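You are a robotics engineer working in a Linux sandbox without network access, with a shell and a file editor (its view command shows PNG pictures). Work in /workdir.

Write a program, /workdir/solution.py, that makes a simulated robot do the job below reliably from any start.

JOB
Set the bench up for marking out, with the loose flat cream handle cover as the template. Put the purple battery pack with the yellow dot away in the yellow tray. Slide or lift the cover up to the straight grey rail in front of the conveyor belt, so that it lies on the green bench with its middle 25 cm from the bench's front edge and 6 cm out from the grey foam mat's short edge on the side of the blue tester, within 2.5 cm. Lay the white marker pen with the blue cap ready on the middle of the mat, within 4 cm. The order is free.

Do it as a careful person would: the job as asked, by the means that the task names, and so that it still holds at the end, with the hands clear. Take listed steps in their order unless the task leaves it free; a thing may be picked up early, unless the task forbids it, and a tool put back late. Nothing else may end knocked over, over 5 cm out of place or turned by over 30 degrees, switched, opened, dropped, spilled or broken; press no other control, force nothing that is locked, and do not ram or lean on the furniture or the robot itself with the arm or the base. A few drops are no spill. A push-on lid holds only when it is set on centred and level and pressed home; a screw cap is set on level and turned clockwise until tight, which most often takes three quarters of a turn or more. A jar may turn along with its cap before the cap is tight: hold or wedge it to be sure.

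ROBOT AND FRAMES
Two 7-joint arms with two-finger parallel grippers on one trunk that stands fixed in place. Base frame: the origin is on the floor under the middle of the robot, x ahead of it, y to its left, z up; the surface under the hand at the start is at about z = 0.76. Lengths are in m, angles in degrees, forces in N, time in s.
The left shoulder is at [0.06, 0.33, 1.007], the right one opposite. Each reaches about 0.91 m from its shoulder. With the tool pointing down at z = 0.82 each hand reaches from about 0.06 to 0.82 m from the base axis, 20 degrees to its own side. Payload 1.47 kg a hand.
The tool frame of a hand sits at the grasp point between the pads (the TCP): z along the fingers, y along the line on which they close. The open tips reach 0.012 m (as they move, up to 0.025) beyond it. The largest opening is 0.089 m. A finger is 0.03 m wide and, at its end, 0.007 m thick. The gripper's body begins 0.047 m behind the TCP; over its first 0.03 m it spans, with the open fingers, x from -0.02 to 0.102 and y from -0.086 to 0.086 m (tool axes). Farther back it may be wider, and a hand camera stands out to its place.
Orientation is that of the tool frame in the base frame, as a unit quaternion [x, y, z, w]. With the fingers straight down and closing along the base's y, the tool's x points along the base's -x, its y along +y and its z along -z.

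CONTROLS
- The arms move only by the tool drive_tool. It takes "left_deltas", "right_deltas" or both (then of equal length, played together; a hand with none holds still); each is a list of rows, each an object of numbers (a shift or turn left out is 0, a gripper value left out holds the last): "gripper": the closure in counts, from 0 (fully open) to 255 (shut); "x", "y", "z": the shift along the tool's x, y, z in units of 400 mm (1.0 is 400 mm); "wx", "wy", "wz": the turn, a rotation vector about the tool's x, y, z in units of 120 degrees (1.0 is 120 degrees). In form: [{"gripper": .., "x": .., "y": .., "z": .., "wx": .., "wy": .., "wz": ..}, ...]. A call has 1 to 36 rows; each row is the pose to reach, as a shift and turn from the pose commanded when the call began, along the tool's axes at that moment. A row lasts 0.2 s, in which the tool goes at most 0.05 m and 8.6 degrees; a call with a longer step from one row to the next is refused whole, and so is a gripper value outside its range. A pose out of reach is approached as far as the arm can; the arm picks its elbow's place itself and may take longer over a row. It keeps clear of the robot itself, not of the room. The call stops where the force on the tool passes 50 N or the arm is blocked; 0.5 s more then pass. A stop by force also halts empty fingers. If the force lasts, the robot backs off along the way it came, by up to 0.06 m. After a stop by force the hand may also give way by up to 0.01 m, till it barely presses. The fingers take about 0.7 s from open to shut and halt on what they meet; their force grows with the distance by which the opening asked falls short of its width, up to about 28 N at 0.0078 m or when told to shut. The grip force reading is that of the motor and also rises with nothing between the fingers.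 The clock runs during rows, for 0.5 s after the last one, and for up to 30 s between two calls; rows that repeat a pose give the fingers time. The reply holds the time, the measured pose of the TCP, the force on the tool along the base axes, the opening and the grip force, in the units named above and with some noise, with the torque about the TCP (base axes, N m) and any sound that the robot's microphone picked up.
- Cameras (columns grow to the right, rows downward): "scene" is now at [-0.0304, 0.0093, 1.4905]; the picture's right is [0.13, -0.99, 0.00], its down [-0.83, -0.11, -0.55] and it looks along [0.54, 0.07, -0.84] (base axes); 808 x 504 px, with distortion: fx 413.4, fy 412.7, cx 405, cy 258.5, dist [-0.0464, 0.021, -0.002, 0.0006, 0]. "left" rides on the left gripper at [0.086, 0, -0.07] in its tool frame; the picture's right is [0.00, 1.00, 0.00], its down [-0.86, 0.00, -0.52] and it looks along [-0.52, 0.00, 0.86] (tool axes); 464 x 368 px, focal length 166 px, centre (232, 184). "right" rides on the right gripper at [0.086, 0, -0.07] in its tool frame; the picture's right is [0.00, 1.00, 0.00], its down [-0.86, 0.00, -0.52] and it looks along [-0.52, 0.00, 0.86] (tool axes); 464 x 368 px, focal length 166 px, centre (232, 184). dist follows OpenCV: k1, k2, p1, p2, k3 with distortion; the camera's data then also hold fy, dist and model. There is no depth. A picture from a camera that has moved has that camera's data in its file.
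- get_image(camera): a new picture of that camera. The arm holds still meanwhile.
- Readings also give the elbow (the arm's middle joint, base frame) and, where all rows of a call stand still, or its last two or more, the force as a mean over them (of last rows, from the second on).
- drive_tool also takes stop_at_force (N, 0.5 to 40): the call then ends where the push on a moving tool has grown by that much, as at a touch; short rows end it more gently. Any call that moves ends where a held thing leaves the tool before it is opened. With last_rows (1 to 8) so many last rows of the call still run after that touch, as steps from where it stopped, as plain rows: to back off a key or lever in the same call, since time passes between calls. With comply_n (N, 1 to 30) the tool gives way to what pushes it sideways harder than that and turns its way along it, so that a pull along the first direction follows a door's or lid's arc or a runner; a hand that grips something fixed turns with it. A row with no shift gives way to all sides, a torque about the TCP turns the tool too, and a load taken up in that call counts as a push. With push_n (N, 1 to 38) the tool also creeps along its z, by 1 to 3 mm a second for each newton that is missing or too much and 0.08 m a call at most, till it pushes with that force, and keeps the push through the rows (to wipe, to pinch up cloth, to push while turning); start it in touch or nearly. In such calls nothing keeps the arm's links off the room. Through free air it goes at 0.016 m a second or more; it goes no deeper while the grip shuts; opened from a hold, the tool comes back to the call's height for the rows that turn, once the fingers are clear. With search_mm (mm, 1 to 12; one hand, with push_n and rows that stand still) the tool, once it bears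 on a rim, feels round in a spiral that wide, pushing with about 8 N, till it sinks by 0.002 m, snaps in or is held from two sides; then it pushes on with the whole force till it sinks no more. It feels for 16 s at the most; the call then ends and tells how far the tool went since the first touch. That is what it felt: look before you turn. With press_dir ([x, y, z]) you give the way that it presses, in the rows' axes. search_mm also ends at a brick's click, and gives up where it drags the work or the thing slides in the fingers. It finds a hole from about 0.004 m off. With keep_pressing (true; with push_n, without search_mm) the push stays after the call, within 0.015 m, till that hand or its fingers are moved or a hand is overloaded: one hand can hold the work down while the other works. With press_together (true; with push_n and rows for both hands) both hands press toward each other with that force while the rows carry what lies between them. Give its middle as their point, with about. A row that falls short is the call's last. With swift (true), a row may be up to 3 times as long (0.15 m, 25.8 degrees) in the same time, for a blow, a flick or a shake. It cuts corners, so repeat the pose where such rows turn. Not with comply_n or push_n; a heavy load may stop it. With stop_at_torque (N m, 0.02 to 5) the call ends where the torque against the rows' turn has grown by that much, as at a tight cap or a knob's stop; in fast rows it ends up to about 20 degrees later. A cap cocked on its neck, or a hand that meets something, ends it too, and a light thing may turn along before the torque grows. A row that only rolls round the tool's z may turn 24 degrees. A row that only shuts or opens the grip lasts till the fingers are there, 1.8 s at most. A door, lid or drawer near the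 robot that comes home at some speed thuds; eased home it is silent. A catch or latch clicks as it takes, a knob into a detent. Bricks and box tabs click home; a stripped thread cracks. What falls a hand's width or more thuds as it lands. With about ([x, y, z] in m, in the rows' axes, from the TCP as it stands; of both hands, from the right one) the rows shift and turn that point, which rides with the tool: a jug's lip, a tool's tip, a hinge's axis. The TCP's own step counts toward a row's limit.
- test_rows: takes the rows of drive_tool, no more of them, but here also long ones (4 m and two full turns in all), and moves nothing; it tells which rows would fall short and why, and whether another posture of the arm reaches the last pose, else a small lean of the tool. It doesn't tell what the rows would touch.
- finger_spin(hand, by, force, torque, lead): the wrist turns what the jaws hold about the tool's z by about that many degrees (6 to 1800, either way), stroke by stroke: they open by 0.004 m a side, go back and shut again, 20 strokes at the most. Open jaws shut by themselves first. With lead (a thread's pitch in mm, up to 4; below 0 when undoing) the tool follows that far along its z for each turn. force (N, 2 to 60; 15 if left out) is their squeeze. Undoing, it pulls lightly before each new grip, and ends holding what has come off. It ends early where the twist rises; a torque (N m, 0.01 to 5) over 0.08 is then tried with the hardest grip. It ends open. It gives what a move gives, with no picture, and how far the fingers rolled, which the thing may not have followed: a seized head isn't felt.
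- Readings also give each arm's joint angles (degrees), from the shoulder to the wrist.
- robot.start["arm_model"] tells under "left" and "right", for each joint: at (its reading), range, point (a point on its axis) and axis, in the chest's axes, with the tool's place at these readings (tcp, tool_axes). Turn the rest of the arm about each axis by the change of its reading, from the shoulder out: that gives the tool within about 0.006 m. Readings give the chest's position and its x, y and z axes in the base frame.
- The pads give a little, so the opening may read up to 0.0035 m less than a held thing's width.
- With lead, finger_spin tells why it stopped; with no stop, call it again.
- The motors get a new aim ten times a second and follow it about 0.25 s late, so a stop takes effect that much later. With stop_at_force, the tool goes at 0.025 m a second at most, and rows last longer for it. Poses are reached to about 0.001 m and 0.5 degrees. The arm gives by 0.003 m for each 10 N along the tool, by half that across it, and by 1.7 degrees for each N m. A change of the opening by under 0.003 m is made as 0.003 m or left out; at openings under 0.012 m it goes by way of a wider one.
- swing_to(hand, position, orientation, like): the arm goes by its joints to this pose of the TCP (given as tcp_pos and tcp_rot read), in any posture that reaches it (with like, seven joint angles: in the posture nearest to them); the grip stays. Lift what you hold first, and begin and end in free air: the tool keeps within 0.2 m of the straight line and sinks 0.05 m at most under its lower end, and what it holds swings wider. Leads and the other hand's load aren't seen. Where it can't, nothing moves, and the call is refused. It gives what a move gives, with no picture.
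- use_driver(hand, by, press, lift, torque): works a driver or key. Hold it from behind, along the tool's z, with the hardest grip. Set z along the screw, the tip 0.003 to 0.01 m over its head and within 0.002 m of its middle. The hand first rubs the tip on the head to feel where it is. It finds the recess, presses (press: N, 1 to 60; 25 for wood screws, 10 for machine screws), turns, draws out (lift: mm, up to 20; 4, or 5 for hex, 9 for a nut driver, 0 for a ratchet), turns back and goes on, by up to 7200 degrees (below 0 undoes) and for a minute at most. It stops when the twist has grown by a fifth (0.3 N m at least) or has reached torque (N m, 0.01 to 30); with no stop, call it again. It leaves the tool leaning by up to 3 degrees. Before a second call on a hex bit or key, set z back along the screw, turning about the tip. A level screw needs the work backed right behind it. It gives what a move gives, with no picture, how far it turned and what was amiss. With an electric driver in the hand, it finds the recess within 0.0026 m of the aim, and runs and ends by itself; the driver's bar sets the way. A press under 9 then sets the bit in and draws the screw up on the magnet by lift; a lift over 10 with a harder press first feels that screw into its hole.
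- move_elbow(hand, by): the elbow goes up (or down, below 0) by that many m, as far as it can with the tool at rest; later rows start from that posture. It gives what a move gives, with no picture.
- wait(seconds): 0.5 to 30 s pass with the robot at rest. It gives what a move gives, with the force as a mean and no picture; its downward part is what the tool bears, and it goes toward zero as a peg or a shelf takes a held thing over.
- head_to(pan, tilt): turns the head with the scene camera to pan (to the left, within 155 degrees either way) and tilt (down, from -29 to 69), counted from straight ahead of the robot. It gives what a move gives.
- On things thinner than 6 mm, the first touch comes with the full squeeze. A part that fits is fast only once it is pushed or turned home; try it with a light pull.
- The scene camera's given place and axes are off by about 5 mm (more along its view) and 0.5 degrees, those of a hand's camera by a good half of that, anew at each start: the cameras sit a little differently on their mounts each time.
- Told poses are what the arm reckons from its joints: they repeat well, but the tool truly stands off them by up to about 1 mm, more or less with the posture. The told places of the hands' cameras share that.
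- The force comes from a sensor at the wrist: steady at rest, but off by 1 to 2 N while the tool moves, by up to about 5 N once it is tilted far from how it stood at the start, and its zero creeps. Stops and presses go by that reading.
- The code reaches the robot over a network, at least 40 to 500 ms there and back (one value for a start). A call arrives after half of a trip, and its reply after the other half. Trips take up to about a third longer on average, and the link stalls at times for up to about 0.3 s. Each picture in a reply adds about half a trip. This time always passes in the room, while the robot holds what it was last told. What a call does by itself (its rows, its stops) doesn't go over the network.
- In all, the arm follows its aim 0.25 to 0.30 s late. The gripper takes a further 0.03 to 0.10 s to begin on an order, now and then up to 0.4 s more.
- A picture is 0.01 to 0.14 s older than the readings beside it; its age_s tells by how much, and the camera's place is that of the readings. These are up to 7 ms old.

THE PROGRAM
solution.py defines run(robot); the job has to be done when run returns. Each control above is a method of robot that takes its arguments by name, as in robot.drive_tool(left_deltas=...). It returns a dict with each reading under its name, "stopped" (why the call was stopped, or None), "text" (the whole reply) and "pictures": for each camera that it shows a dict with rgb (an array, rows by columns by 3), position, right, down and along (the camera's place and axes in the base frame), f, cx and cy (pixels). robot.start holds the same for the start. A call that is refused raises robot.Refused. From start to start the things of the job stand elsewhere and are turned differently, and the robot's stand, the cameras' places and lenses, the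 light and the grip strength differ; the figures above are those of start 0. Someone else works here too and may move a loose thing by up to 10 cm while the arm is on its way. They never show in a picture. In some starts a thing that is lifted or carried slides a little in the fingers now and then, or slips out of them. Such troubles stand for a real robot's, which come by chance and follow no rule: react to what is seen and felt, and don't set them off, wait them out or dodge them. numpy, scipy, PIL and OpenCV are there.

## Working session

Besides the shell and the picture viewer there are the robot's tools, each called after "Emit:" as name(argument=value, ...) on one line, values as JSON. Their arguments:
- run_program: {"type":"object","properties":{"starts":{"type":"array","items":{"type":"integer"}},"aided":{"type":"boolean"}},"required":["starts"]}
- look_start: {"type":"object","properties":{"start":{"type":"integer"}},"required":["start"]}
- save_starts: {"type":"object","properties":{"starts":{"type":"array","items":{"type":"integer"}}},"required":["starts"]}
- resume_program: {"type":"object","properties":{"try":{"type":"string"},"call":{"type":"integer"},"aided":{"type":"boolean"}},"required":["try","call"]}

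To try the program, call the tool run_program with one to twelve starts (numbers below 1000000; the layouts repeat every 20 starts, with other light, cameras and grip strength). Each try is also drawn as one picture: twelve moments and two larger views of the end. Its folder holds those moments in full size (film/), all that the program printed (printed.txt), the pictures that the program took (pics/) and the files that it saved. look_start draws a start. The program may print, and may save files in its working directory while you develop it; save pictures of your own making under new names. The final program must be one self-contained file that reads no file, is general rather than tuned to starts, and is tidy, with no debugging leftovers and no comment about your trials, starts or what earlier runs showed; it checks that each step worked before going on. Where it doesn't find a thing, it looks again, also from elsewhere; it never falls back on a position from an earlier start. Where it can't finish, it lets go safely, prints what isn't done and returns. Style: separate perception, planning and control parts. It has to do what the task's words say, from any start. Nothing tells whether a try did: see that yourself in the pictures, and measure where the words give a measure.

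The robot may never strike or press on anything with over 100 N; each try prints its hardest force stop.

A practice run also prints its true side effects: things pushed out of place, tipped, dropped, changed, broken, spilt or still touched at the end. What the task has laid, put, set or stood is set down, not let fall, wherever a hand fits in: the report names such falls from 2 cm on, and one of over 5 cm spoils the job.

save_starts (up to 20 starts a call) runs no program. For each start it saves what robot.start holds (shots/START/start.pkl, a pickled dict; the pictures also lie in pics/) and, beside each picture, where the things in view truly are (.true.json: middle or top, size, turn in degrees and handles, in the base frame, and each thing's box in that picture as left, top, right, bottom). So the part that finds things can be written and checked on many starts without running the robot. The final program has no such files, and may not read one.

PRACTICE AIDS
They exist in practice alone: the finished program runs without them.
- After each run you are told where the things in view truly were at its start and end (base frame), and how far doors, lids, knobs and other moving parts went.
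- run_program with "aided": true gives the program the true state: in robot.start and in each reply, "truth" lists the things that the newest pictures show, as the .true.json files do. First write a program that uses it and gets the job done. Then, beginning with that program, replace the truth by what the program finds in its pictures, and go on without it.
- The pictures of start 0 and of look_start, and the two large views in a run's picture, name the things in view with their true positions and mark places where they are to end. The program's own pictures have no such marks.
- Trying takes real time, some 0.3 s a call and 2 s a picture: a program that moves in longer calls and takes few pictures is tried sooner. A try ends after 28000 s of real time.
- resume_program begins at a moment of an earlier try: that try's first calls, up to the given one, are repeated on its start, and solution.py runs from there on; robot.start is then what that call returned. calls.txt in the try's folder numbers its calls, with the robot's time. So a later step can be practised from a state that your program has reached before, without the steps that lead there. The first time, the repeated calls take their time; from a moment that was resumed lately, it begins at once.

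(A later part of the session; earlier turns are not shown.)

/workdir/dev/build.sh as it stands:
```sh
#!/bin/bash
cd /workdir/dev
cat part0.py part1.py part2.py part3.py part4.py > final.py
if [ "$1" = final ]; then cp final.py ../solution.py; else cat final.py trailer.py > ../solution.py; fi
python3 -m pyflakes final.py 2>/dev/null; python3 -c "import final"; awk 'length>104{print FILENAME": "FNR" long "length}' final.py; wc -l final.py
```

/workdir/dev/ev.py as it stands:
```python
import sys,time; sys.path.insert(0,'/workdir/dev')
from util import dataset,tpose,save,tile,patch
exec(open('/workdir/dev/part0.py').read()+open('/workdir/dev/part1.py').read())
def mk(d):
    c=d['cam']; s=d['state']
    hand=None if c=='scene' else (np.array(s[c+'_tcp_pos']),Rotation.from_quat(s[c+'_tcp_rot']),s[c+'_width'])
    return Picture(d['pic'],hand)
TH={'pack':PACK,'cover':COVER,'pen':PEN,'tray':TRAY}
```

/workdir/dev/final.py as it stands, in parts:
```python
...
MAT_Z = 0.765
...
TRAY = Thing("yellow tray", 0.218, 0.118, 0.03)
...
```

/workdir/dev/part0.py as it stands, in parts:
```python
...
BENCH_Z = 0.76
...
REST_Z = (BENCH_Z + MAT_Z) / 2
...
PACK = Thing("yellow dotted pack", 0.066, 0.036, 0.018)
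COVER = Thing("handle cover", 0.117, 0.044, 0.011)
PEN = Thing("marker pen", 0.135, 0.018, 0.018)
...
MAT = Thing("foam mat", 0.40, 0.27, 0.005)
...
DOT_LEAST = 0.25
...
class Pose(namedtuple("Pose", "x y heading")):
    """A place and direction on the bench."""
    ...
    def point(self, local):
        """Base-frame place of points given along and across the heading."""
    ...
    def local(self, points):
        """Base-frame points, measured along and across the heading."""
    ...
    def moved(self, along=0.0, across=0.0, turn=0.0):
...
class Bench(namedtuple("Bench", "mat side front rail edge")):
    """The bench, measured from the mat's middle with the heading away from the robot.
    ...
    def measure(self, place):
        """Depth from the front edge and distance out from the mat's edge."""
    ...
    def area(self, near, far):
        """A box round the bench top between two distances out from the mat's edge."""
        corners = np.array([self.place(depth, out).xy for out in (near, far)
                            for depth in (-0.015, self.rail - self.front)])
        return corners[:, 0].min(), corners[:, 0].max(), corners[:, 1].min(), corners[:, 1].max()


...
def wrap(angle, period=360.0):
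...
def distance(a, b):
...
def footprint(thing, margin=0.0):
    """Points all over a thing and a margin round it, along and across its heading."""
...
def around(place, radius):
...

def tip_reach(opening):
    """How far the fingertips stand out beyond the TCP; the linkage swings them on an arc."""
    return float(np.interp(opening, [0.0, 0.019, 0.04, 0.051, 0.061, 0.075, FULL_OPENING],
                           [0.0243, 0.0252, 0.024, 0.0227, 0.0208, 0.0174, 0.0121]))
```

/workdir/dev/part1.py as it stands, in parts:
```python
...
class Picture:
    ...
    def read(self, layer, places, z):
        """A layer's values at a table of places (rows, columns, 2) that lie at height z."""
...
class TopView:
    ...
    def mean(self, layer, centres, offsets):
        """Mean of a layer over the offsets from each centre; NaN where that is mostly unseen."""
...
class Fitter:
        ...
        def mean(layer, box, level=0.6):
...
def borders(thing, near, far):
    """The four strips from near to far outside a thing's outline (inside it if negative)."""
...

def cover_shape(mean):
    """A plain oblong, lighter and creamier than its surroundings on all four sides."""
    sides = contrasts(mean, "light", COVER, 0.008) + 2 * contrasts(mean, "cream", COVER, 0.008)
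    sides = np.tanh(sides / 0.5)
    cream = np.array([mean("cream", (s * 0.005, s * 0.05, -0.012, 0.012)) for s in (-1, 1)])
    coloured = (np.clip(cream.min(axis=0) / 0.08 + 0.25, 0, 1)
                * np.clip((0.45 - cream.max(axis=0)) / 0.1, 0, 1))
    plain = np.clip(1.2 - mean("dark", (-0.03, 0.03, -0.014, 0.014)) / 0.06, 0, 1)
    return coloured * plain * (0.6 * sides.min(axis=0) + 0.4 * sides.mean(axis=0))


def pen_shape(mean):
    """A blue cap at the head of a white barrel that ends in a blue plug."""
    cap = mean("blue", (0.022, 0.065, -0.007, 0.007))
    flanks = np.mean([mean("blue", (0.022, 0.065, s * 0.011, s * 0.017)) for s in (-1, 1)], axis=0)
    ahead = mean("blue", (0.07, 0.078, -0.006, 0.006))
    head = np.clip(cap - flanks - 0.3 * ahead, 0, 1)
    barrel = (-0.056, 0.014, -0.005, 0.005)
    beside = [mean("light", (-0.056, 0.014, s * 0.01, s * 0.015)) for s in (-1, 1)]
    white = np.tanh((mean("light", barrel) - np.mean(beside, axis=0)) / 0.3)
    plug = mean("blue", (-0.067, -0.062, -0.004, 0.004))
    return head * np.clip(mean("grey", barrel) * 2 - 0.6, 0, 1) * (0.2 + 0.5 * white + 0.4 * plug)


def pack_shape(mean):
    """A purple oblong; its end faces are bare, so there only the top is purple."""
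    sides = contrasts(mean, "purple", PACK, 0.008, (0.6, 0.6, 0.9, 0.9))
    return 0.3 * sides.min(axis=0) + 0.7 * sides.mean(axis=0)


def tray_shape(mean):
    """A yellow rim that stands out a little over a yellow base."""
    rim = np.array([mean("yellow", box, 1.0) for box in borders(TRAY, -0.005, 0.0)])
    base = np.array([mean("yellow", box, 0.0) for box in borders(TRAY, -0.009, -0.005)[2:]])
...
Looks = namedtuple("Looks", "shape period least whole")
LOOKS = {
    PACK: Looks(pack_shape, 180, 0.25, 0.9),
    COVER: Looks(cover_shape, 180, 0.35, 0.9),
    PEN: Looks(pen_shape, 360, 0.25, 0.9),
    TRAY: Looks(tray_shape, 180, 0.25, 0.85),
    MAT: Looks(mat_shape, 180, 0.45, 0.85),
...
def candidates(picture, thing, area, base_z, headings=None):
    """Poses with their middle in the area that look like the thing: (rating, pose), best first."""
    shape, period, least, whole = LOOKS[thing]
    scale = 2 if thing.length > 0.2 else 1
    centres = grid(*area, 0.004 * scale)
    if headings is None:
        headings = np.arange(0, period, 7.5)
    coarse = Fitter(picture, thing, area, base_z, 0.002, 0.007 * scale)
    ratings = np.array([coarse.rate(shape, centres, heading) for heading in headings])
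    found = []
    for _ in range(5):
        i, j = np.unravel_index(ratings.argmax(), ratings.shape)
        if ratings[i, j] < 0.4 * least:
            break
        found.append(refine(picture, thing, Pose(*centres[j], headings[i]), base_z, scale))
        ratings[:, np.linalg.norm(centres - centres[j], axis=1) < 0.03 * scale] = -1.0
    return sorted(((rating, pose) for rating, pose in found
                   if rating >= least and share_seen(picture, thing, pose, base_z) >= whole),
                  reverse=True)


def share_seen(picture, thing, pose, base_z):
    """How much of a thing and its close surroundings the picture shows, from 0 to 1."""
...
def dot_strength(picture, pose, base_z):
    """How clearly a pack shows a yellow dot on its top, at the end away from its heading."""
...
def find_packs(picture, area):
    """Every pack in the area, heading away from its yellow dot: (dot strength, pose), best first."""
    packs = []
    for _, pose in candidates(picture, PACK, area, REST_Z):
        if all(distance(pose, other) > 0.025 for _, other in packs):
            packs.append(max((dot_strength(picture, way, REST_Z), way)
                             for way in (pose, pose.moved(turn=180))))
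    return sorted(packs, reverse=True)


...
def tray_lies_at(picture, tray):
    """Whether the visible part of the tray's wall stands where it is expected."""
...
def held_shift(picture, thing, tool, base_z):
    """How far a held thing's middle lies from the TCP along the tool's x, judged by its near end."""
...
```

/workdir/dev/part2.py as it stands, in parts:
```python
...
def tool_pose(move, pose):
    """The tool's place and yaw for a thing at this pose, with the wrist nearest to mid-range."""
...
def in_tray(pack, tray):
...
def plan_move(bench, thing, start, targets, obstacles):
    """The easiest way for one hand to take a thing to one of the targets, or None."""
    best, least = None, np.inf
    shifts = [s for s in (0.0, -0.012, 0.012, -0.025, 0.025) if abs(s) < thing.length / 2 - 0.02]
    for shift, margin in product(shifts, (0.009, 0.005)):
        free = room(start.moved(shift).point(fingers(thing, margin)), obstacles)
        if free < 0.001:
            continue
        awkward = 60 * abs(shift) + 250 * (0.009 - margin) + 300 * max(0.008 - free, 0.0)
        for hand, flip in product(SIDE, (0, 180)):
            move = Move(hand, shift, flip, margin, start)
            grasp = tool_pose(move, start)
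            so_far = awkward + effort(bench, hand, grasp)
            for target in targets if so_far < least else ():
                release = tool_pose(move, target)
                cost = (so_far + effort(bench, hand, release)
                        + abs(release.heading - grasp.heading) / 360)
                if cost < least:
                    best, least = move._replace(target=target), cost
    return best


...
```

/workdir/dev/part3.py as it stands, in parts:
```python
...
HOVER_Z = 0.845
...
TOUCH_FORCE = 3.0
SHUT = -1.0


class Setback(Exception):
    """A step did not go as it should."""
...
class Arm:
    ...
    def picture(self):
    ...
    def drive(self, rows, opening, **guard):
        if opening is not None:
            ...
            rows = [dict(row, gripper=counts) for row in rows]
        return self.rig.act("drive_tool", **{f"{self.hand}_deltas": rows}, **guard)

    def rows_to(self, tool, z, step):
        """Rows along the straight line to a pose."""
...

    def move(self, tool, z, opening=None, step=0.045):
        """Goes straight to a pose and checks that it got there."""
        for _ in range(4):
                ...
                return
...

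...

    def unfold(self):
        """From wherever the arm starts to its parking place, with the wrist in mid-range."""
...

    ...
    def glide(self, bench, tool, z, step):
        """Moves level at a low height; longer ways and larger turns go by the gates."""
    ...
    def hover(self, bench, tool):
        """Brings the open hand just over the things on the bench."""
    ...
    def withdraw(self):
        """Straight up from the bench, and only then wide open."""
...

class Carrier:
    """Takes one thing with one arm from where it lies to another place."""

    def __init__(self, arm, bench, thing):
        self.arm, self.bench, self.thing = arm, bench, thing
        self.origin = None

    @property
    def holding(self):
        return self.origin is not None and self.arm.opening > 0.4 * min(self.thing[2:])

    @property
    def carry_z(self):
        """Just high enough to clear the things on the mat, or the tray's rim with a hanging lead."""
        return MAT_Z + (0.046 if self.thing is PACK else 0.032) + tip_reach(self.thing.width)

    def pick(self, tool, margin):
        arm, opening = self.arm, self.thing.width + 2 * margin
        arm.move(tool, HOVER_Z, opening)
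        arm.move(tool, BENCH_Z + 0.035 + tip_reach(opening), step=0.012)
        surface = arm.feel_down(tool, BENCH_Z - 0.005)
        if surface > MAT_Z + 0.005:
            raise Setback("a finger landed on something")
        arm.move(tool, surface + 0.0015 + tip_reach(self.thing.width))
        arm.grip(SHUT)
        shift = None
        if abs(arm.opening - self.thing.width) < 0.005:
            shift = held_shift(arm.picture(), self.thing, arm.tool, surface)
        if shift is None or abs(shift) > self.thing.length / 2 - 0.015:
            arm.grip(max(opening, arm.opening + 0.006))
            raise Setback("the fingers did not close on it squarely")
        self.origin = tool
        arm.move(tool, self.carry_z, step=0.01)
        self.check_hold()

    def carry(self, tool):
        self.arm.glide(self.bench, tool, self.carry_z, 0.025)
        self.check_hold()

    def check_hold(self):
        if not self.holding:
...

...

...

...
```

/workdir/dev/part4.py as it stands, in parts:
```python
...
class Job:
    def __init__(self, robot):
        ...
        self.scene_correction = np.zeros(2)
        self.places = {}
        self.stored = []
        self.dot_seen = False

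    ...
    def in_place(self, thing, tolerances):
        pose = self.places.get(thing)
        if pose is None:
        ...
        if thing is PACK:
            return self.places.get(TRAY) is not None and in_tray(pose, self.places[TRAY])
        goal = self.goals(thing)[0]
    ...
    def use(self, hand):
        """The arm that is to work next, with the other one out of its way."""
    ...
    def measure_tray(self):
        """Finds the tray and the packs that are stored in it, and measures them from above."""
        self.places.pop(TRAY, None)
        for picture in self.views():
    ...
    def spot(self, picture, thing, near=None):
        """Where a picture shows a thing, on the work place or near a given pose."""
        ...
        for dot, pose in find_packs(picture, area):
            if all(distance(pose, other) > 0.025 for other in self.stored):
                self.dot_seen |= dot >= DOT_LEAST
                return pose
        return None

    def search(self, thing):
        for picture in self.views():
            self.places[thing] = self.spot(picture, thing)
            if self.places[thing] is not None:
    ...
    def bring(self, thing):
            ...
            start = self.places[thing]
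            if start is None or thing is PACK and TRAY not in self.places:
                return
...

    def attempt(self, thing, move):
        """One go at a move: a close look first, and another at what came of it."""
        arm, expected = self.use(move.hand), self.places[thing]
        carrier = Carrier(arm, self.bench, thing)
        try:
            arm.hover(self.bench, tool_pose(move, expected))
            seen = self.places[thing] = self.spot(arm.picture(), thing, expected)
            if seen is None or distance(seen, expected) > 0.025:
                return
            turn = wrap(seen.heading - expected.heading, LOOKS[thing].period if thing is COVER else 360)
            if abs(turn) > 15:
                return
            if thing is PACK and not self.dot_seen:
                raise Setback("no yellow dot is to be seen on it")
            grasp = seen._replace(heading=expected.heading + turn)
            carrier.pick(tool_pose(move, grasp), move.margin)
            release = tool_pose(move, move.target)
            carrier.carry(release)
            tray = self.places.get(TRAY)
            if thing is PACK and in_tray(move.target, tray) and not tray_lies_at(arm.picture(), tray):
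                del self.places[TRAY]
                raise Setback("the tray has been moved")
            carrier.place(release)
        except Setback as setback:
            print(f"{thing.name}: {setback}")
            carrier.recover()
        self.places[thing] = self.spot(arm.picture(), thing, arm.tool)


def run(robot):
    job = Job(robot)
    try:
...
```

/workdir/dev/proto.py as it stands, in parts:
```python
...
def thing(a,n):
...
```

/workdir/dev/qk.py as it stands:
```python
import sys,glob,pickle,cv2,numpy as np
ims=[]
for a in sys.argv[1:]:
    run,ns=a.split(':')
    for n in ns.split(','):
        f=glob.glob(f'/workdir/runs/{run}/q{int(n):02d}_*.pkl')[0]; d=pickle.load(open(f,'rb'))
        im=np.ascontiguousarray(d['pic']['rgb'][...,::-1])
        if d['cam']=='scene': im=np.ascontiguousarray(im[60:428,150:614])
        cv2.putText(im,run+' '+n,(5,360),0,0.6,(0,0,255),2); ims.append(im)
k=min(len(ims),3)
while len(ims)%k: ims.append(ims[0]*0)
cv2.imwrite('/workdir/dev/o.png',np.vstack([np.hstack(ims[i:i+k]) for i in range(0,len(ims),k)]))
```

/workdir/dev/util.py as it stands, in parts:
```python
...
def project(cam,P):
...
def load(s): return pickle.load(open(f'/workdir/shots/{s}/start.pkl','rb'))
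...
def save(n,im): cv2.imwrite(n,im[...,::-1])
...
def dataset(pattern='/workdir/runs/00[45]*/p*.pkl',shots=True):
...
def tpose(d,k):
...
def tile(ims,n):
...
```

```bash
cd /workdir/runs; grep 'pic \|CAND' 007_start25/printed.txt | sed -n '24,32p' | cut -c1-200;  grep 'pic \|CAND' 007_start33/printed.txt | sed -n '5,20p' | cut -c1-220; cd ../dev; python3 qk.py 007_start25:12,13,14 007_start33:5,6,7
```

```text
  . pic 12 left yel(0.485, -0.193, 0.773)140.0 han(0.428, 0.128, 0.771)-100.0 mar(0.56, 0.27, 0.774)-90.0
  . CAND handle cover [(0.68, (0.428, 0.128, 170.014)), (0.67, (0.402, 0.134, 166.105))]
  . pic 13 left yel(0.485, -0.193, 0.773)140.0 han(0.428, 0.128, 0.771)-100.0 mar(0.56, 0.27, 0.774)-90.0
  . CAND handle cover [(0.63, (0.401, 0.135, 167.572)), (0.6, (0.427, 0.13, 169.514))]
  . pic 14 left yel(0.485, -0.193, 0.773)140.0 han(0.428, 0.128, 0.771)-100.0 mar(0.56, 0.27, 0.774)-90.0
  . CAND handle cover [(0.61, (0.427, 0.129, 169.73)), (0.43, (0.402, 0.135, 165.656))]
  . pic 15 left yel(0.485, -0.193, 0.773)140.0 han(0.428, 0.128, 0.771)-100.0 mar(0.56, 0.27, 0.774)-90.0
  . CAND handle cover [(0.64, (0.402, 0.135, 167.823)), (0.61, (0.427, 0.13, 169.519))]
  . pic 16 left yel(0.485, -0.193, 0.773)140.0 han(0.428, 0.128, 0.771)-100.0 mar(0.56, 0.27, 0.774)-90.0
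  . pic 4 scene yel(0.473, 0.163, 0.774)-124.0 han(0.419, 0.314, 0.771)-90.0 mar(0.326, 0.143, 0.774)126.0
  . CAND yellow tray [(0.63, (0.385, -0.221, 31.601))]
  . pic 5 right yel(0.473, 0.163, 0.774)-124.0 han(0.419, 0.314, 0.771)-90.0 mar(0.326, 0.143, 0.774)126.0
  . pic 6 right yel(0.473, 0.163, 0.774)-124.0 han(0.419, 0.314, 0.771)-90.0 mar(0.326, 0.143, 0.774)126.0
  . CAND yellow tray [(0.52, (0.395, -0.222, 32.352))]
  . CAND yellow tray [(0.49, (0.386, -0.218, 32.217))]
  . CAND yellow dotted pack [(0.71, (0.366, -0.268, 25.702))]
  . CAND yellow dotted pack [(0.74, (0.357, -0.263, 26.247))]
  . pic 7 scene yel(0.473, 0.163, 0.774)-124.0 han(0.419, 0.314, 0.771)-90.0 mar(0.326, 0.143, 0.774)126.0
  . CAND yellow tray [(0.63, (0.385, -0.222, 31.596))]
  . CAND yellow dotted pack [(0.66, (0.355, -0.265, 21.933)), (0.53, (0.47, 0.162, 145.223)), (0.25, (0.387, -0.248, 32.913))]
  . CAND handle cover [(0.72, (0.415, 0.314, -0.764)), (0.52, (0.564, 0.403, 143.975))]
  . CAND marker pen [(0.69, (0.322, 0.142, 125.158))]
  . pic 8 left yel(0.473, 0.163, 0.774)-124.0 han(0.419, 0.314, 0.771)-90.0 mar(0.326, 0.143, 0.774)126.0
  . CAND handle cover [(0.58, (0.417, 0.316, -0.668))]
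  . pic 9 left yel(0.473, 0.163, 0.774)-124.0 han(0.42, 0.317, 0.771)-90.0 mar(0.326, 0.143, 0.774)126.0
```

View /workdir/dev/o.png

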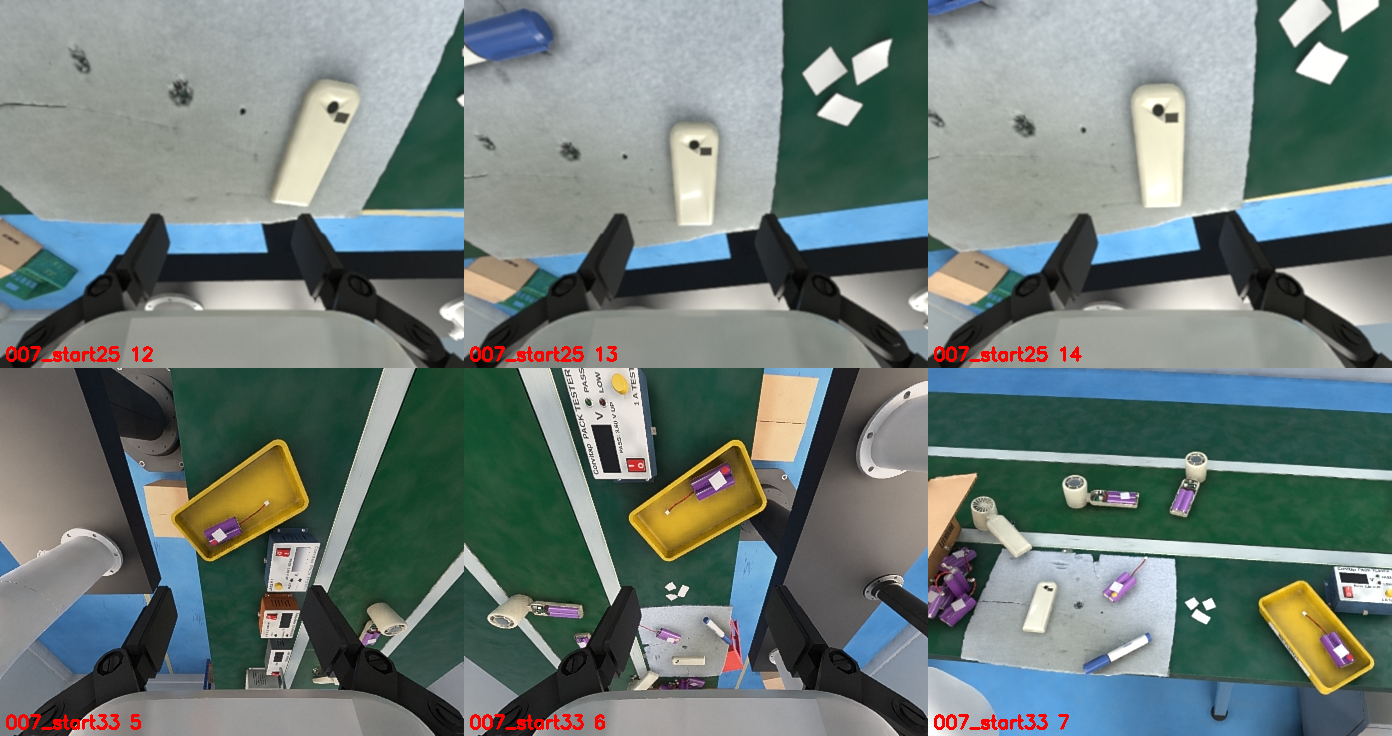

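```bash
cd /workdir/dev; python3 - <<'E'
s=open('part1.py').read()
i=s.index('def cover_shape'); j=s.index('def pack_shape')
s=s[:i]+'''def cover_shape(mean):
    """A plain oblong, lighter and creamier than its surroundings all the way round."""
    def stands_out(inner, outer):
        lighter, creamier = (mean(layer, inner) - mean(layer, outer) for layer in ("light", "cream"))
        return np.tanh((lighter + 2 * creamier) / 0.5)
    strips = list(zip(borders(COVER, -0.008, -0.001), borders(COVER, 0.001, 0.008)))
    flanks = np.array([[stands_out((*part, *inner[2:]), (*part, *outer[2:]))
                        for part in ((-0.051, -0.037), (-0.035, 0.035), (0.037, 0.051))]
                       for inner, outer in strips[:2]])
    ends = [stands_out(inner, outer) for inner, outer in strips[2:]]
    sides = np.array([*flanks[:, 1], *ends, flanks[:, 0].min(axis=0), flanks[:, 2].min(axis=0)])
    cream = np.array([mean("cream", (s * 0.005, s * 0.05, -0.012, 0.012)) for s in (-1, 1)])
    coloured = (np.clip(cream.min(axis=0) / 0.08 + 0.25, 0, 1)
                * np.clip((0.45 - cream.max(axis=0)) / 0.1, 0, 1))
    plain = np.clip(1.2 - mean("dark", (-0.03, 0.03, -0.014, 0.014)) / 0.06, 0, 1)
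    return coloured * plain * (0.6 * sides.min(axis=0) + 0.4 * sides.mean(axis=0))


def pen_shape(mean):
    """A blue cap at the head of a white barrel that ends in a blue plug."""
    def blue(start, end, beyond):
        flanks = [mean("blue", (start, end, s * 0.011, s * 0.017)) for s in (-1, 1)]
        excess = (mean("blue", (start, end, -0.007, 0.007)) - np.mean(flanks, axis=0)
                  - 0.3 * mean("blue", (*beyond, -0.006, 0.006)))
        return np.tanh(np.maximum(excess, 0) / 0.6)
    cap, plug = blue(0.022, 0.065, (0.07, 0.078)), blue(-0.067, -0.061, (-0.078, -0.072))
    barrel = (-0.056, 0.014, -0.005, 0.005)
    beside = [mean("light", (-0.056, 0.014, s * 0.01, s * 0.015)) for s in (-1, 1)]
    white = np.tanh((mean("light", barrel) - np.mean(beside, axis=0)) / 0.3)
    return cap * np.clip(mean("grey", barrel) * 2 - 0.6, 0, 1) * (0.2 + 0.3 * white + 0.6 * plug)


'''+s[j:]
s=s.replace('''    return sorted(((rating, pose) for rating, pose in found
                   if rating >= least and share_seen(picture, thing, pose, base_z) >= whole),
                  reverse=True)
''','''    found.sort(reverse=True)
    return [(rating, pose) for rank, (rating, pose) in enumerate(found)
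            if rating >= least and share_seen(picture, thing, pose, base_z) >= whole
            and not any(coincide(thing, pose, better) for _, better in found[:rank])]
''')
s=s.replace('''    packs = []
    for _, pose in candidates(picture, PACK, area, REST_Z):
        if all(distance(pose, other) > 0.025 for _, other in packs):
            packs.append(max((dot_strength(picture, way, REST_Z), way)
                             for way in (pose, pose.moved(turn=180))))
    return sorted(packs, reverse=True)
''','''    return sorted((max((dot_strength(picture, way, REST_Z), way) for way in (pose, pose.moved(turn=180)))
                   for _, pose in candidates(picture, PACK, area, REST_Z)), reverse=True)
''')
s=s.replace("PACK: Looks(pack_shape, 180, 0.25, 0.9)","PACK: Looks(pack_shape, 180, 0.3, 0.9)")
open('part1.py','w').write(s)
s=open('part0.py').read()
s=s.replace('''def tip_reach(''','''def coincide(thing, a, b):
    """Whether two poses of a thing overlap so much that they must be one and the same."""
    inside = np.abs(b.local(a.point(footprint(thing)))) < [thing.length / 2, thing.width / 2]
    return inside.all(axis=1).mean() > 0.25


def tip_reach(''')
open('part0.py','w').write(s)
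s=open('util.py').read()
s+='''
def qdata(pattern):
    out=[]
    for f in sorted(glob.glob('/workdir/runs/'+pattern+'/q*.pkl')):
        d=pickle.load(open(f,'rb'))
        if not d.get('T'): continue
        c=d['cam']; st=d['state']
        tag='scene' if c=='scene' else 'held' if st[c+'_width']<0.08 else 'hover' if st[c+'_tcp_pos'][2]<0.9 else 'high'
        out.append(dict(id=f[14:-4].replace('_start','_'),cam=c,pic=d['pic'],state=st,T=d['T'],tag=tag,run=f.split('/')[3]))
    return out
'''
open('util.py','w').write(s)
E
cat > ev5.py <<'E'
from ev import *
from util import qdata
from multiprocessing import Pool
cv2.setNumThreads(1)
D=[d for d in dataset() if d['tag'] not in('gripped','lifted','over','carry') and not(d['tag']=='start' and d['cam']!='scene')] if len(sys.argv)<3 else []
D+=[d for d in qdata(sys.argv[2] if len(sys.argv)>2 else '0*') if d['tag']!='held' and not(d['run']=='007_start25' and int(d['id'].split('/q')[1][:2])>16)]
L0=dict(LOOKS)
for k in LOOKS: LOOKS[k]=LOOKS[k]._replace(least=LOOKS[k].least*0.5)
def one(i):
    d=D[i]; P=mk(d); out=[]
    m=np.array(d['T']['foam mat top']['top'][:2])
    B=Bench(Pose(*(m+[0,0.005]),0),-1,-0.119,0.158,0.202)
    for k in sys.argv[1].split(','):
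        th=TH[k]; p,hd,z=tpose(d,k)
        area=B.area(0.03-MAT.length,0.45 if k=='pack' else 0.2) if k!='tray' else B.area(0,0.5)
        C=candidates(P,th,area,BENCH_Z if k=='tray' else REST_Z); dot=0
        if k=='cover': C=[(r,q) for r,q in C if B.mat.local(q.point(footprint(COVER)))[:,0].max()<B.rail+0.01 or B.measure(q)[1]>-0.2]
        if k=='pack':
            red=d['T'].get('red dotted pack')
            tp,tth,_=tpose(d,'tray'); red=red['centre'] if red else Pose(*tp,tth).point([0.047,0.024])
            C=[(r,max([q,q.moved(turn=180)],key=lambda q:dot_strength(P,q,REST_Z))) for r,q in C if distance(q,red)>0.02]
        r,pose=max([c for c in C if distance(c[1],p)<0.022],default=(0,Pose(9,9,0)))
        rf=max([c[0] for c in C if distance(c[1],p)>0.022],default=0)
        if k=='pack' and r: dot=dot_strength(P,pose,REST_Z)
        vis=share_seen(P,th,Pose(*p,hd),REST_Z)
        e=Pose(*p,hd).local(pose.xy)*1000
        tcp=np.array(d['state'].get(d['cam']+'_tcp_pos',[9,9,9])); near=distance(tcp,p)<0.05 and tcp[2]<0.9
        out.append((k,d['id'],'scene' if d['cam']=='scene' else 'near' if near else 'far',distance(tcp,p),vis,r,rf,e[0],e[1],wrap(pose.heading-hd,180 if k in('cover','tray') else 360),dot))
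    return out
R=sum(Pool(2).map(one,range(len(D))),[])
for k in sys.argv[1].split(','):
    A=[r for r in R if r[0]==k]; least=L0[TH[k]].least
    print('==',k,least)
    for name in('scene','near','far'):
        B=[r for r in A if r[2]==name and r[4]>0.97 and (name=='scene' or r[3]<0.25)]; G=[r for r in B if r[5]>=least]
        if G: print(name,len(G),'/',len(B),'rating',np.percentile([r[5] for r in B],[0,5,20,50]).round(2),'rms',np.sqrt(np.mean([np.square(r[7:10]) for r in G],0)).round(1),'max',np.abs([r[7:10] for r in G]).max(0).round(1), np.percentile([r[10] for r in G],[0,5,20,50]).round(2) if k=='pack' else '')
    print('false',[(round(float(r[6]),2),r[1]) for r in sorted(A,key=lambda r:-r[6])[:5]])
    bad=[r for r in A if r[2]!='far' and ((r[4]>0.97 and r[5]<least*1.15) or (r[5]>=least and abs(r[9])>14))]
    for r in bad[:8]: print('  BAD',r[1],r[2],'vis %.2f r %.2f false %.2f e %.0f %.0f %.0f'%r[4:10],'dot %.2f'%r[10])
E
time python3 ev5.py cover,pen,pack
```

```text
== cover 0.35
scene 71 / 71 rating [0.48 0.52 0.58 0.67] rms [5.5 6.4 0.9] max [14.3 18.   2.7] 
near 36 / 36 rating [0.45 0.54 0.6  0.68] rms [3.3 2.7 0.5] max [7.7 5.7 1.4] 
far 42 / 42 rating [0.58 0.59 0.67 0.7 ] rms [2.8 2.8 0.7] max [6.2 6.7 1.7] 
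false [(0.88, '007_29/q02_right'), (0.86, '007_25/q03_left'), (0.85, '005_10/p03_right_gate'), (0.85, '007_32/q02_left'), (0.84, '007_26/q03_right')]
== pen 0.25
scene 71 / 71 rating [0.4  0.41 0.46 0.58] rms [5.7 6.1 0.6] max [13.4 13.4  1.6] 
near 34 / 34 rating [0.41 0.43 0.54 0.59] rms [6.1 2.1 0.6] max [11.3  4.8  1.6] 
far 42 / 42 rating [0.29 0.39 0.5  0.61] rms [2.8 2.  1.7] max [6.8 4.6 9.1] 
false [(0.3, '005_14/p02_right_survey'), (0.3, '005_14/p22_right_after'), (0.27, '007_29/q18_scene'), (0.27, 's1scene'), (0.26, '004_1/p01_scene_survey')]
== pack 0.3
scene 71 / 71 rating [0.41 0.45 0.47 0.52] rms [4.9 5.8 5.9] max [11.  12.3 14.8] [0.03 0.04 0.23 0.59]
near 28 / 28 rating [0.49 0.51 0.57 0.64] rms [1.6 2.5 1.5] max [4.8 5.  4.4] [0.91 0.98 1.   1.  ]
far 40 / 40 rating [0.42 0.45 0.48 0.56] rms [2.3 2.4 2.5] max [5.4 5.1 8.9] [0.28 0.33 0.65 0.97]
false [(0.19, '005_14/p24_left_hover'), (0.17, '007_25/q06_right'), (0.17, '004_1/p02_right_survey'), (0.17, '007_32/q01_scene'), (0.17, '007_32/q18_scene')]
  BAD 007_32/q18_scene scene vis 1.00 r 0.49 false 0.17 e -4 8 -15 dot 0.04
real	4m57.962s
user	9m42.883s
sys	0m0.954s
```

```bash
cd /workdir/dev; cat > show.py <<'E'
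from ev import *
from util import qdata
D={d['id']:d for d in dataset()+qdata('0*')}
for k in LOOKS: LOOKS[k]=LOOKS[k]._replace(least=LOOKS[k].least*0.7)
ims=[]
for a in sys.argv[1:]:
    k,i=a.split(':'); d=D[i]; P=mk(d); th=TH[k]
    m=np.array(d['T']['foam mat top']['top'][:2]); B=Bench(Pose(*(m+[0,0.005]),0),-1,-0.119,0.158,0.202)
    C=candidates(P,th,B.area(0.03-MAT.length,0.45 if k=='pack' else 0.2),REST_Z)
    im=np.ascontiguousarray(d['pic']['rgb']); us=[]
    for r,q in C:
        pts=q.point(np.array([[1,1],[1,-1],[-1,-1],[-1,1]])*[th.length/2,th.width/2])
        u=np.stack(P.project(np.c_[pts,np.full(4,REST_Z+0.6*th.height)]),-1); us.append(u.mean(0))
        cv2.polylines(im,[(u*16).astype(np.int32)],True,(255,0,0),1,8,4); cv2.putText(im,'%.2f'%r,tuple(u[0].astype(int)),0,0.4,(255,0,0),1)
    if d['cam']=='scene': im=np.ascontiguousarray(im[90:458,150:614])
    cv2.putText(im,a,(5,360),0,0.5,(255,0,0),2); ims.append(im)
save('o.png',tile(ims,3))
E
python3 show.py cover:007_29/q02_right cover:007_25/q03_left cover:007_32/q02_left pen:005_14/p02_right_survey pen:007_29/q18_scene pack:007_32/q18_scene
```

```text
(no output)
```

View /workdir/dev/o.png

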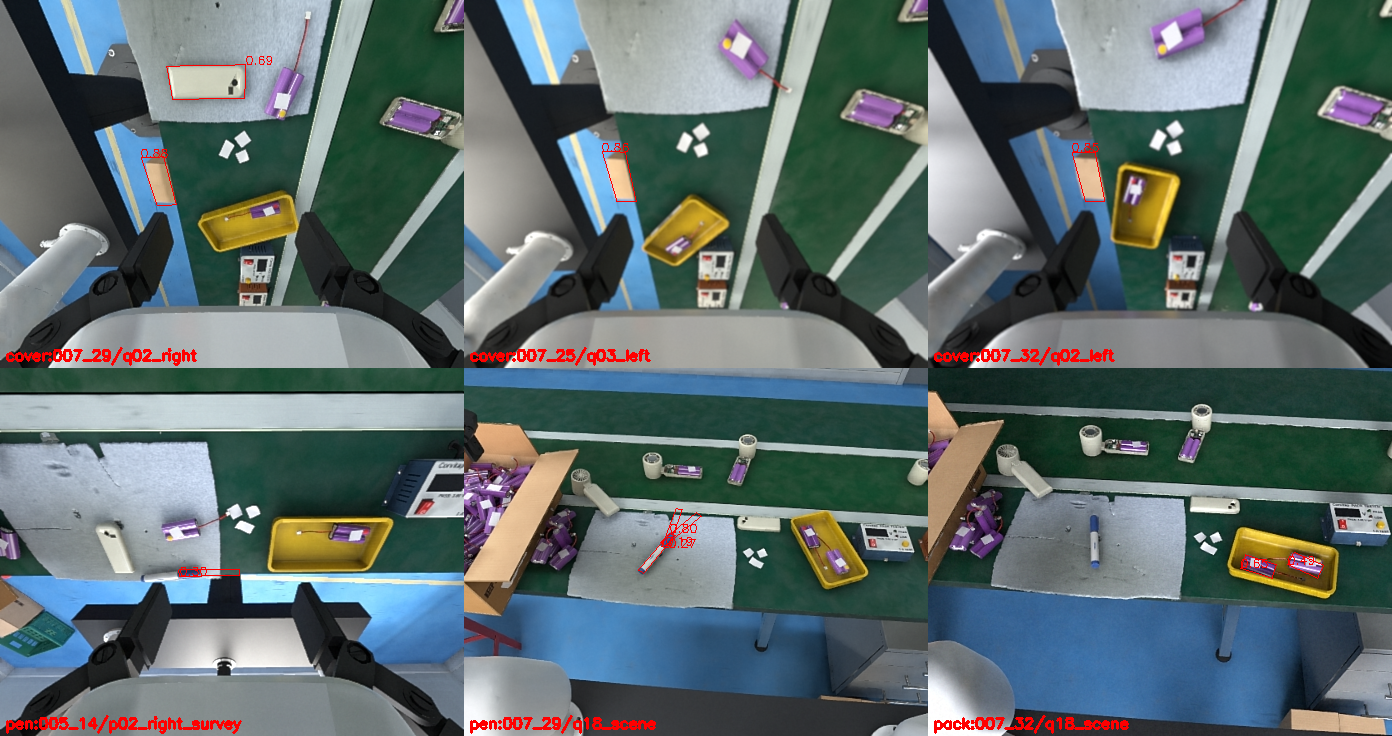

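```bash
cd /workdir/dev; python3 - <<'E'
s=open('part0.py').read()
s=s.replace("for depth in (-0.015, self.rail - self.front)","for depth in (0.01, self.rail - self.front)")
s=s.replace("inside.all(axis=1).mean() > 0.25","inside.all(axis=1).mean() > 0.15")
open('part0.py','w').write(s)
s=open('part4.py').read()
s=s.replace('''            if all(distance(pose, other) > 0.025 for other in self.stored):
                self.dot_seen |= dot >= DOT_LEAST
                return pose
''','''            if not any(coincide(PACK, pose, other) for other in self.stored):
                self.dot_seen = dot >= DOT_LEAST or (self.dot_seen and near is not None)
                return pose
''')
open('part4.py','w').write(s)
E
cat > ev6.py <<'E'
from ev import *
from util import qdata
D=[d for d in dataset(shots=False)+qdata('0*') if d['cam']!='scene' and d['tag'] in('hover','placed') and distance(d['state'][d['cam']+'_tcp_pos'],tpose(d,'pen')[0])<0.03]
o=[]
for d in D:
    P=mk(d); p,hd,z=tpose(d,'pen'); C=candidates(P,PEN,around(p,0.02),REST_Z)
    x=Rotation.from_quat(d['state'][d['cam']+'_tcp_rot']).apply([1,0,0]); f=abs(wrap(np.degrees(np.arctan2(x[1],x[0]))-hd))<90
    o.append((f,round(Pose(*p,hd).local(C[0][1].xy)[0]*1000),round(C[0][0],2)))
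for f in(True,False): print('cap toward camera' if f else 'away',[(a[1],a[2]) for a in o if a[0]==f])
E
python3 ev6.py
```

```text
cap toward camera [(-1, 0.58), (-2, 0.61), (-4, 0.64), (-3, 0.58), (-6, 0.63), (-2, 0.48), (-2, 0.65), (-2, 0.67), (-10, 0.62), (-10, 0.63), (-6, 0.55), (-6, 0.54), (-7, 0.44), (-7, 0.46), (-11, 0.64), (-10, 0.64), (-12, 0.48), (-8, 0.49), (-9, 0.62), (-10, 0.65), (4, 0.41), (3, 0.41)]
away [(2, 0.5), (2, 0.57), (-2, 0.81), (-1, 0.78), (5, 0.58), (6, 0.57), (6, 0.58), (5, 0.59), (5, 0.59), (5, 0.56), (5, 0.59), (4, 0.57), (4, 0.69), (3, 0.66)]
```

```bash
cd /workdir/dev; python3 - <<'E'
s=open('part1.py').read()
i=s.index('    def blue(start, end, beyond)'); j=s.index('    barrel = (')
s=s[:i]+'''    def blue(start, end, beyond, level):
        flanks = [mean("blue", (start, end, s * 0.011, s * 0.017), level) for s in (-1, 1)]
        excess = (mean("blue", (start, end, -0.007, 0.007), level) - np.mean(flanks, axis=0)
                  - 0.3 * mean("blue", (*beyond, -0.006, 0.006), level))
        return np.tanh(np.maximum(excess, 0) / 0.6)
    cap = blue(0.022, 0.065, (0.07, 0.078), 0.8)
    plug = blue(-0.067, -0.061, (-0.078, -0.072), 1.0)
'''+s[j:]
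open('part1.py','w').write(s)
E
python3 ev6.py; time python3 ev5.py cover,pen
```

```text
cap toward camera [(5, 0.57), (4, 0.59), (2, 0.64), (2, 0.59), (1, 0.77), (0, 0.77), (3, 0.63), (3, 0.66), (-3, 0.72), (-3, 0.72), (0, 0.56), (-1, 0.54), (-4, 0.52), (-4, 0.52), (-3, 0.72), (-3, 0.73), (-6, 0.55), (-4, 0.5), (-3, 0.67), (-3, 0.7), (4, 0.4), (4, 0.41)]
away [(1, 0.48), (1, 0.53), (-3, 0.79), (-3, 0.76), (3, 0.57), (4, 0.58), (4, 0.58), (3, 0.6), (3, 0.59), (4, 0.55), (4, 0.56), (2, 0.55), (2, 0.72), (2, 0.69)]
== cover 0.35
scene 71 / 71 rating [0.48 0.53 0.58 0.67] rms [5.5 6.4 0.9] max [14.3 18.1  2.7] 
near 36 / 36 rating [0.45 0.54 0.6  0.67] rms [3.2 2.7 0.5] max [7.6 5.7 1.4] 
far 42 / 42 rating [0.58 0.6  0.67 0.7 ] rms [2.8 2.8 0.7] max [7.1 6.7 1.7] 
false [(0.28, '007_29/q06_right'), (0.24, '007_32/q17_left'), (0.22, '004_4/p24_left_placed'), (0.21, '007_32/q08_right'), (0.21, 's8scene')]
== pen 0.25
scene 71 / 71 rating [0.4  0.42 0.46 0.58] rms [5.9 5.6 1. ] max [14.3 12.6  2.4] 
near 34 / 34 rating [0.4  0.41 0.54 0.58] rms [3.8 2.1 0.6] max [11.6  4.6  1.6] 
far 42 / 42 rating [0.3  0.39 0.48 0.58] rms [3.5 2.4 1.9] max [11.7  6.1  9.4] 
false [(0.3, '005_14/p02_right_survey'), (0.27, '005_14/p22_right_after'), (0.23, '005_7/p09_right_after'), (0.23, '004_4/p02_right_survey'), (0.21, '005_10/p11_left_hover')]
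real	3m40.377s
user	7m15.356s
sys	0m0.717s
```

```bash
cd /workdir/dev; python3 - <<'E'
s=open('part1.py').read()
s=s.replace("PEN: Looks(pen_shape, 360, 0.25, 0.9)","PEN: Looks(pen_shape, 360, 0.3, 0.9)")
open('part1.py','w').write(s)

s=open('part2.py').read()
s=s.replace("""    shifts = [s for s in (0.0, -0.012, 0.012, -0.025, 0.025) if abs(s) < thing.length / 2 - 0.02]
""","""    shifts = [shift for shift in np.arange(-3, 4) * 0.012 if abs(shift) < thing.length / 2 - 0.02]
""")
open('part2.py','w').write(s)

s=open('part3.py').read()
i=s.index('    def move(self, tool, z'); j=s.index('    def unfold')
s=s[:i]+'''    def is_at(self, tool, z, tolerance):
        return (np.linalg.norm(self.position - [tool.x, tool.y, z]) < tolerance
                and abs(tool.heading - self.tool.heading) < 1.5)

    def move(self, tool, z, opening=None, step=0.045):
        """Goes straight to a pose and checks that it got there."""
        if opening is None and self.is_at(tool, z, 0.001):
            return
        for _ in range(4):
            stopped = self.drive(self.rows_to(tool, z, step), opening)
            if stopped:
                raise Setback(f"the {self.hand} arm was stopped: {stopped}")
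            if self.is_at(tool, z, 0.003):
                return
        raise Setback(f"the {self.hand} hand fell short of its aim")

    def grip(self, opening):
        self.drive([{}], opening)

    def feel_down(self, tool):
        """Lowers the hand gently till it touches; gives the height of the fingertips then."""
        rows = self.rows_to(tool, BENCH_Z - 0.008 + tip_reach(self.opening), 0.0025)
        if not self.drive(rows, None, stop_at_force=TOUCH_FORCE):
            raise Setback("nothing was felt under the hand")
        return self.tips_z

'''+s[j:]
s=s.replace('''**{f"{self.hand}_deltas": rows}, **guard)''','''**{f"{self.hand}_deltas": rows[:MAX_ROWS]}, **guard)''')
s=s.replace("SHUT = -1.0\n","MAX_ROWS = 36\nSHUT = 0.0\n")
i=s.index('class Carrier')
s=s[:i]+'''class Carrier:
    """Carries out one planned move of one thing."""

    def __init__(self, arm, bench, thing, move):
        self.arm, self.bench, self.thing, self.move = arm, bench, thing, move
        self.origin = None

    @property
    def holding(self):
        return self.origin is not None and self.arm.opening > self.thing.height / 2

    @property
    def carry_z(self):
        """Just high enough to clear the things on the mat, or the tray's rim with a hanging lead."""
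        return MAT_Z + (0.046 if self.thing is PACK else 0.032) + tip_reach(self.thing.width)

    def pick(self, pose):
        arm, tool = self.arm, tool_pose(self.move, pose)
        opening = self.thing.width + 2 * self.move.margin
        arm.move(tool, HOVER_Z, opening)
        arm.move(tool, BENCH_Z + 0.035 + tip_reach(opening), step=0.012)
        surface = arm.feel_down(tool)
        if surface > MAT_Z + 0.005:
            raise Setback("a finger landed on something")
        arm.move(tool, surface + 0.0015 + tip_reach(self.thing.width))
        arm.grip(SHUT)
        if not self.held_as_planned(tool.local(pose.xy)[0], surface):
            arm.grip(max(opening, arm.opening + 0.006))
            raise Setback("the fingers did not close on it as planned")
        self.origin = pose
        arm.move(tool, self.carry_z, step=0.01)
        self.check_hold()

    def held_as_planned(self, planned_shift, surface):
        if abs(self.arm.opening - self.thing.width) > 0.005:
            return False
        shift = held_shift(self.arm.picture(), self.thing, self.arm.tool, surface)
        return shift is not None and abs(shift - planned_shift) < 0.015

    def check_hold(self):
        if not self.holding:
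            raise Setback("it left the fingers")

    def carry(self, pose):
        self.arm.glide(self.bench, tool_pose(self.move, pose), self.carry_z, 0.025)
        self.check_hold()

    def place(self, pose):
        if self.arm.feel_down(tool_pose(self.move, pose)) > MAT_Z + 0.014:
            raise Setback("it came to rest on something else")
        self.release()

    def release(self):
        self.origin = None
        self.arm.grip(self.arm.opening + 0.01)
        self.arm.withdraw()

    def recover(self):
        """Sets a thing that is still held back where it came from, and clears the hand."""
        if self.holding:
            with suppress(Setback):
                self.arm.move(self.arm.tool, self.carry_z, step=0.01)
                self.carry(self.origin)
        if self.holding:
            with suppress(Setback):
                self.arm.feel_down(self.arm.tool)
            self.release()
        else:
            self.arm.withdraw()
'''
open('part3.py','w').write(s)

s=open('part4.py').read()
i=s.index('    def attempt('); j=s.index('def run(')
s=s[:i]+'''    def attempt(self, thing, move):
        """One go at a move: a close look first, and another at what came of it."""
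        arm, expected = self.use(move.hand), self.places[thing]
        carrier = Carrier(arm, self.bench, thing, move)
        try:
            arm.hover(self.bench, tool_pose(move, expected))
            seen = self.places[thing] = self.spot(arm.picture(), thing, expected)
            if seen is None:
                return
            turn = wrap(seen.heading - expected.heading, 180 if thing is COVER else 360)
            if distance(seen, expected) > 0.025 or abs(turn) > 18:
                return
            if thing is PACK and not self.dot_seen:
                raise Setback("no yellow dot is to be seen on it")
            carrier.pick(seen._replace(heading=expected.heading + turn))
            carrier.carry(move.target)
            if thing is PACK and in_tray(move.target, self.places[TRAY]):
                self.check_tray(arm)
            carrier.place(move.target)
        except Setback as setback:
            print(f"{thing.name}: {setback}")
            carrier.recover()
        self.places[thing] = self.spot(arm.picture(), thing, arm.tool)

    def check_tray(self, arm):
        if not tray_lies_at(arm.picture(), self.places[TRAY]):
            self.places[TRAY] = None
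            raise Setback("the tray is not where it was")


'''+s[j:]
s=s.replace("self.places = {}\n","self.places = dict.fromkeys((PACK, COVER, PEN, TRAY))\n")
s=s.replace("self.places.pop(TRAY, None)","self.places[TRAY] = None")
s=s.replace("self.places.get(thing)","self.places[thing]").replace("self.places.get(TRAY)","self.places[TRAY]")
s=s.replace("if start is None or thing is PACK and TRAY not in self.places:","if start is None or (thing is PACK and self.places[TRAY] is None):")
open('part4.py','w').write(s)
E
./build.sh
cat > rep.py <<'E'
import sys,glob,re,pickle,numpy as np
for d in sorted(glob.glob('/workdir/runs/'+sys.argv[1]+'*'),key=lambda d:int(d.split('start')[-1])):
    L=open(d+'/printed.txt').read().splitlines()
    plans=[re.search(r"PLAN \w+ (?:\w+ )?(\w+) (.{0,4})",l) for l in L if 'PLAN' in l]
    F=[float(m.group(1)) for l in L for m in [re.search(r'F\[.*?, .*?, (.*?)\]',l)] if m]
    el=[float(m.group(1)) for l in L for m in [re.search(r' el (\S+)',l)] if m]
    j7=[abs(float(m.group(1))) for l in L[3:] for m in [re.search(r' j7 (\S+)',l)] if m]
    print(d.split('/')[-1],' '.join(p.group(1)+':'+p.group(2)[3:] for p in plans),'| Fz',max(F,default=0),'el',min(el,default=0),'j7',max(j7,default=0),'|',[l[:60] for l in L if l[:1].strip()], [l[-70:] for l in L if "['" in l and 'drive' in l][:3])
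E
python3 rep.py 007
```

```text
final.py: 424 long 105
1077 final.py
007_start25 pack:l cover:l cover:l cover:l cover:l cover:l cover:l cover:l cover:l pen:l cover:l cover:l cover:l cover:l cover:l cover:l cover:l cover:l cover:l cover:l cover:l cover:l cover:l cover:l cover:l cover:l | Fz 1.5 el 1.1441 j7 126.8 | ['Not done: the handle cover is not in its place.'] []
007_start26 pack:r cover:l pen:l pen:l | Fz 0.7 el 1.1379 j7 126.7 | ['Done: the pack is in the tray, the cover at the rail and the'] []
007_start28 pack:r cover:r pen:l | Fz 2.6 el 1.2062 j7 134.6 | ['Done: the pack is in the tray, the cover at the rail and the'] []
007_start29 pack:r cover:r pen:l | Fz 1.2 el 1.1879 j7 125.2 | ['Done: the pack is in the tray, the cover at the rail and the'] []
007_start31 pack:r cover:l pen:l | Fz 0.9 el 1.1339 j7 124.4 | ['Done: the pack is in the tray, the cover at the rail and the'] []
007_start32 pack:r cover:l pen:l | Fz 1.2 el 1.1051 j7 130.1 | ['Done: the pack is in the tray, the cover at the rail and the'] []
007_start33 cover:l pen:l pen:l pen:l pen:l | Fz 1.0 el 1.185 j7 131.0 | ['marker pen: it came to rest on something else', 'marker pen: it came to rest on something else', 'marker pen: it came to rest on something else', 'Done: the pack is in the tray, the cover at the rail and the'] []
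007_start35 pack:r cover:r pen:l | Fz 1.1 el 1.176 j7 124.8 | ['Done: the pack is in the tray, the cover at the rail and the'] []
```

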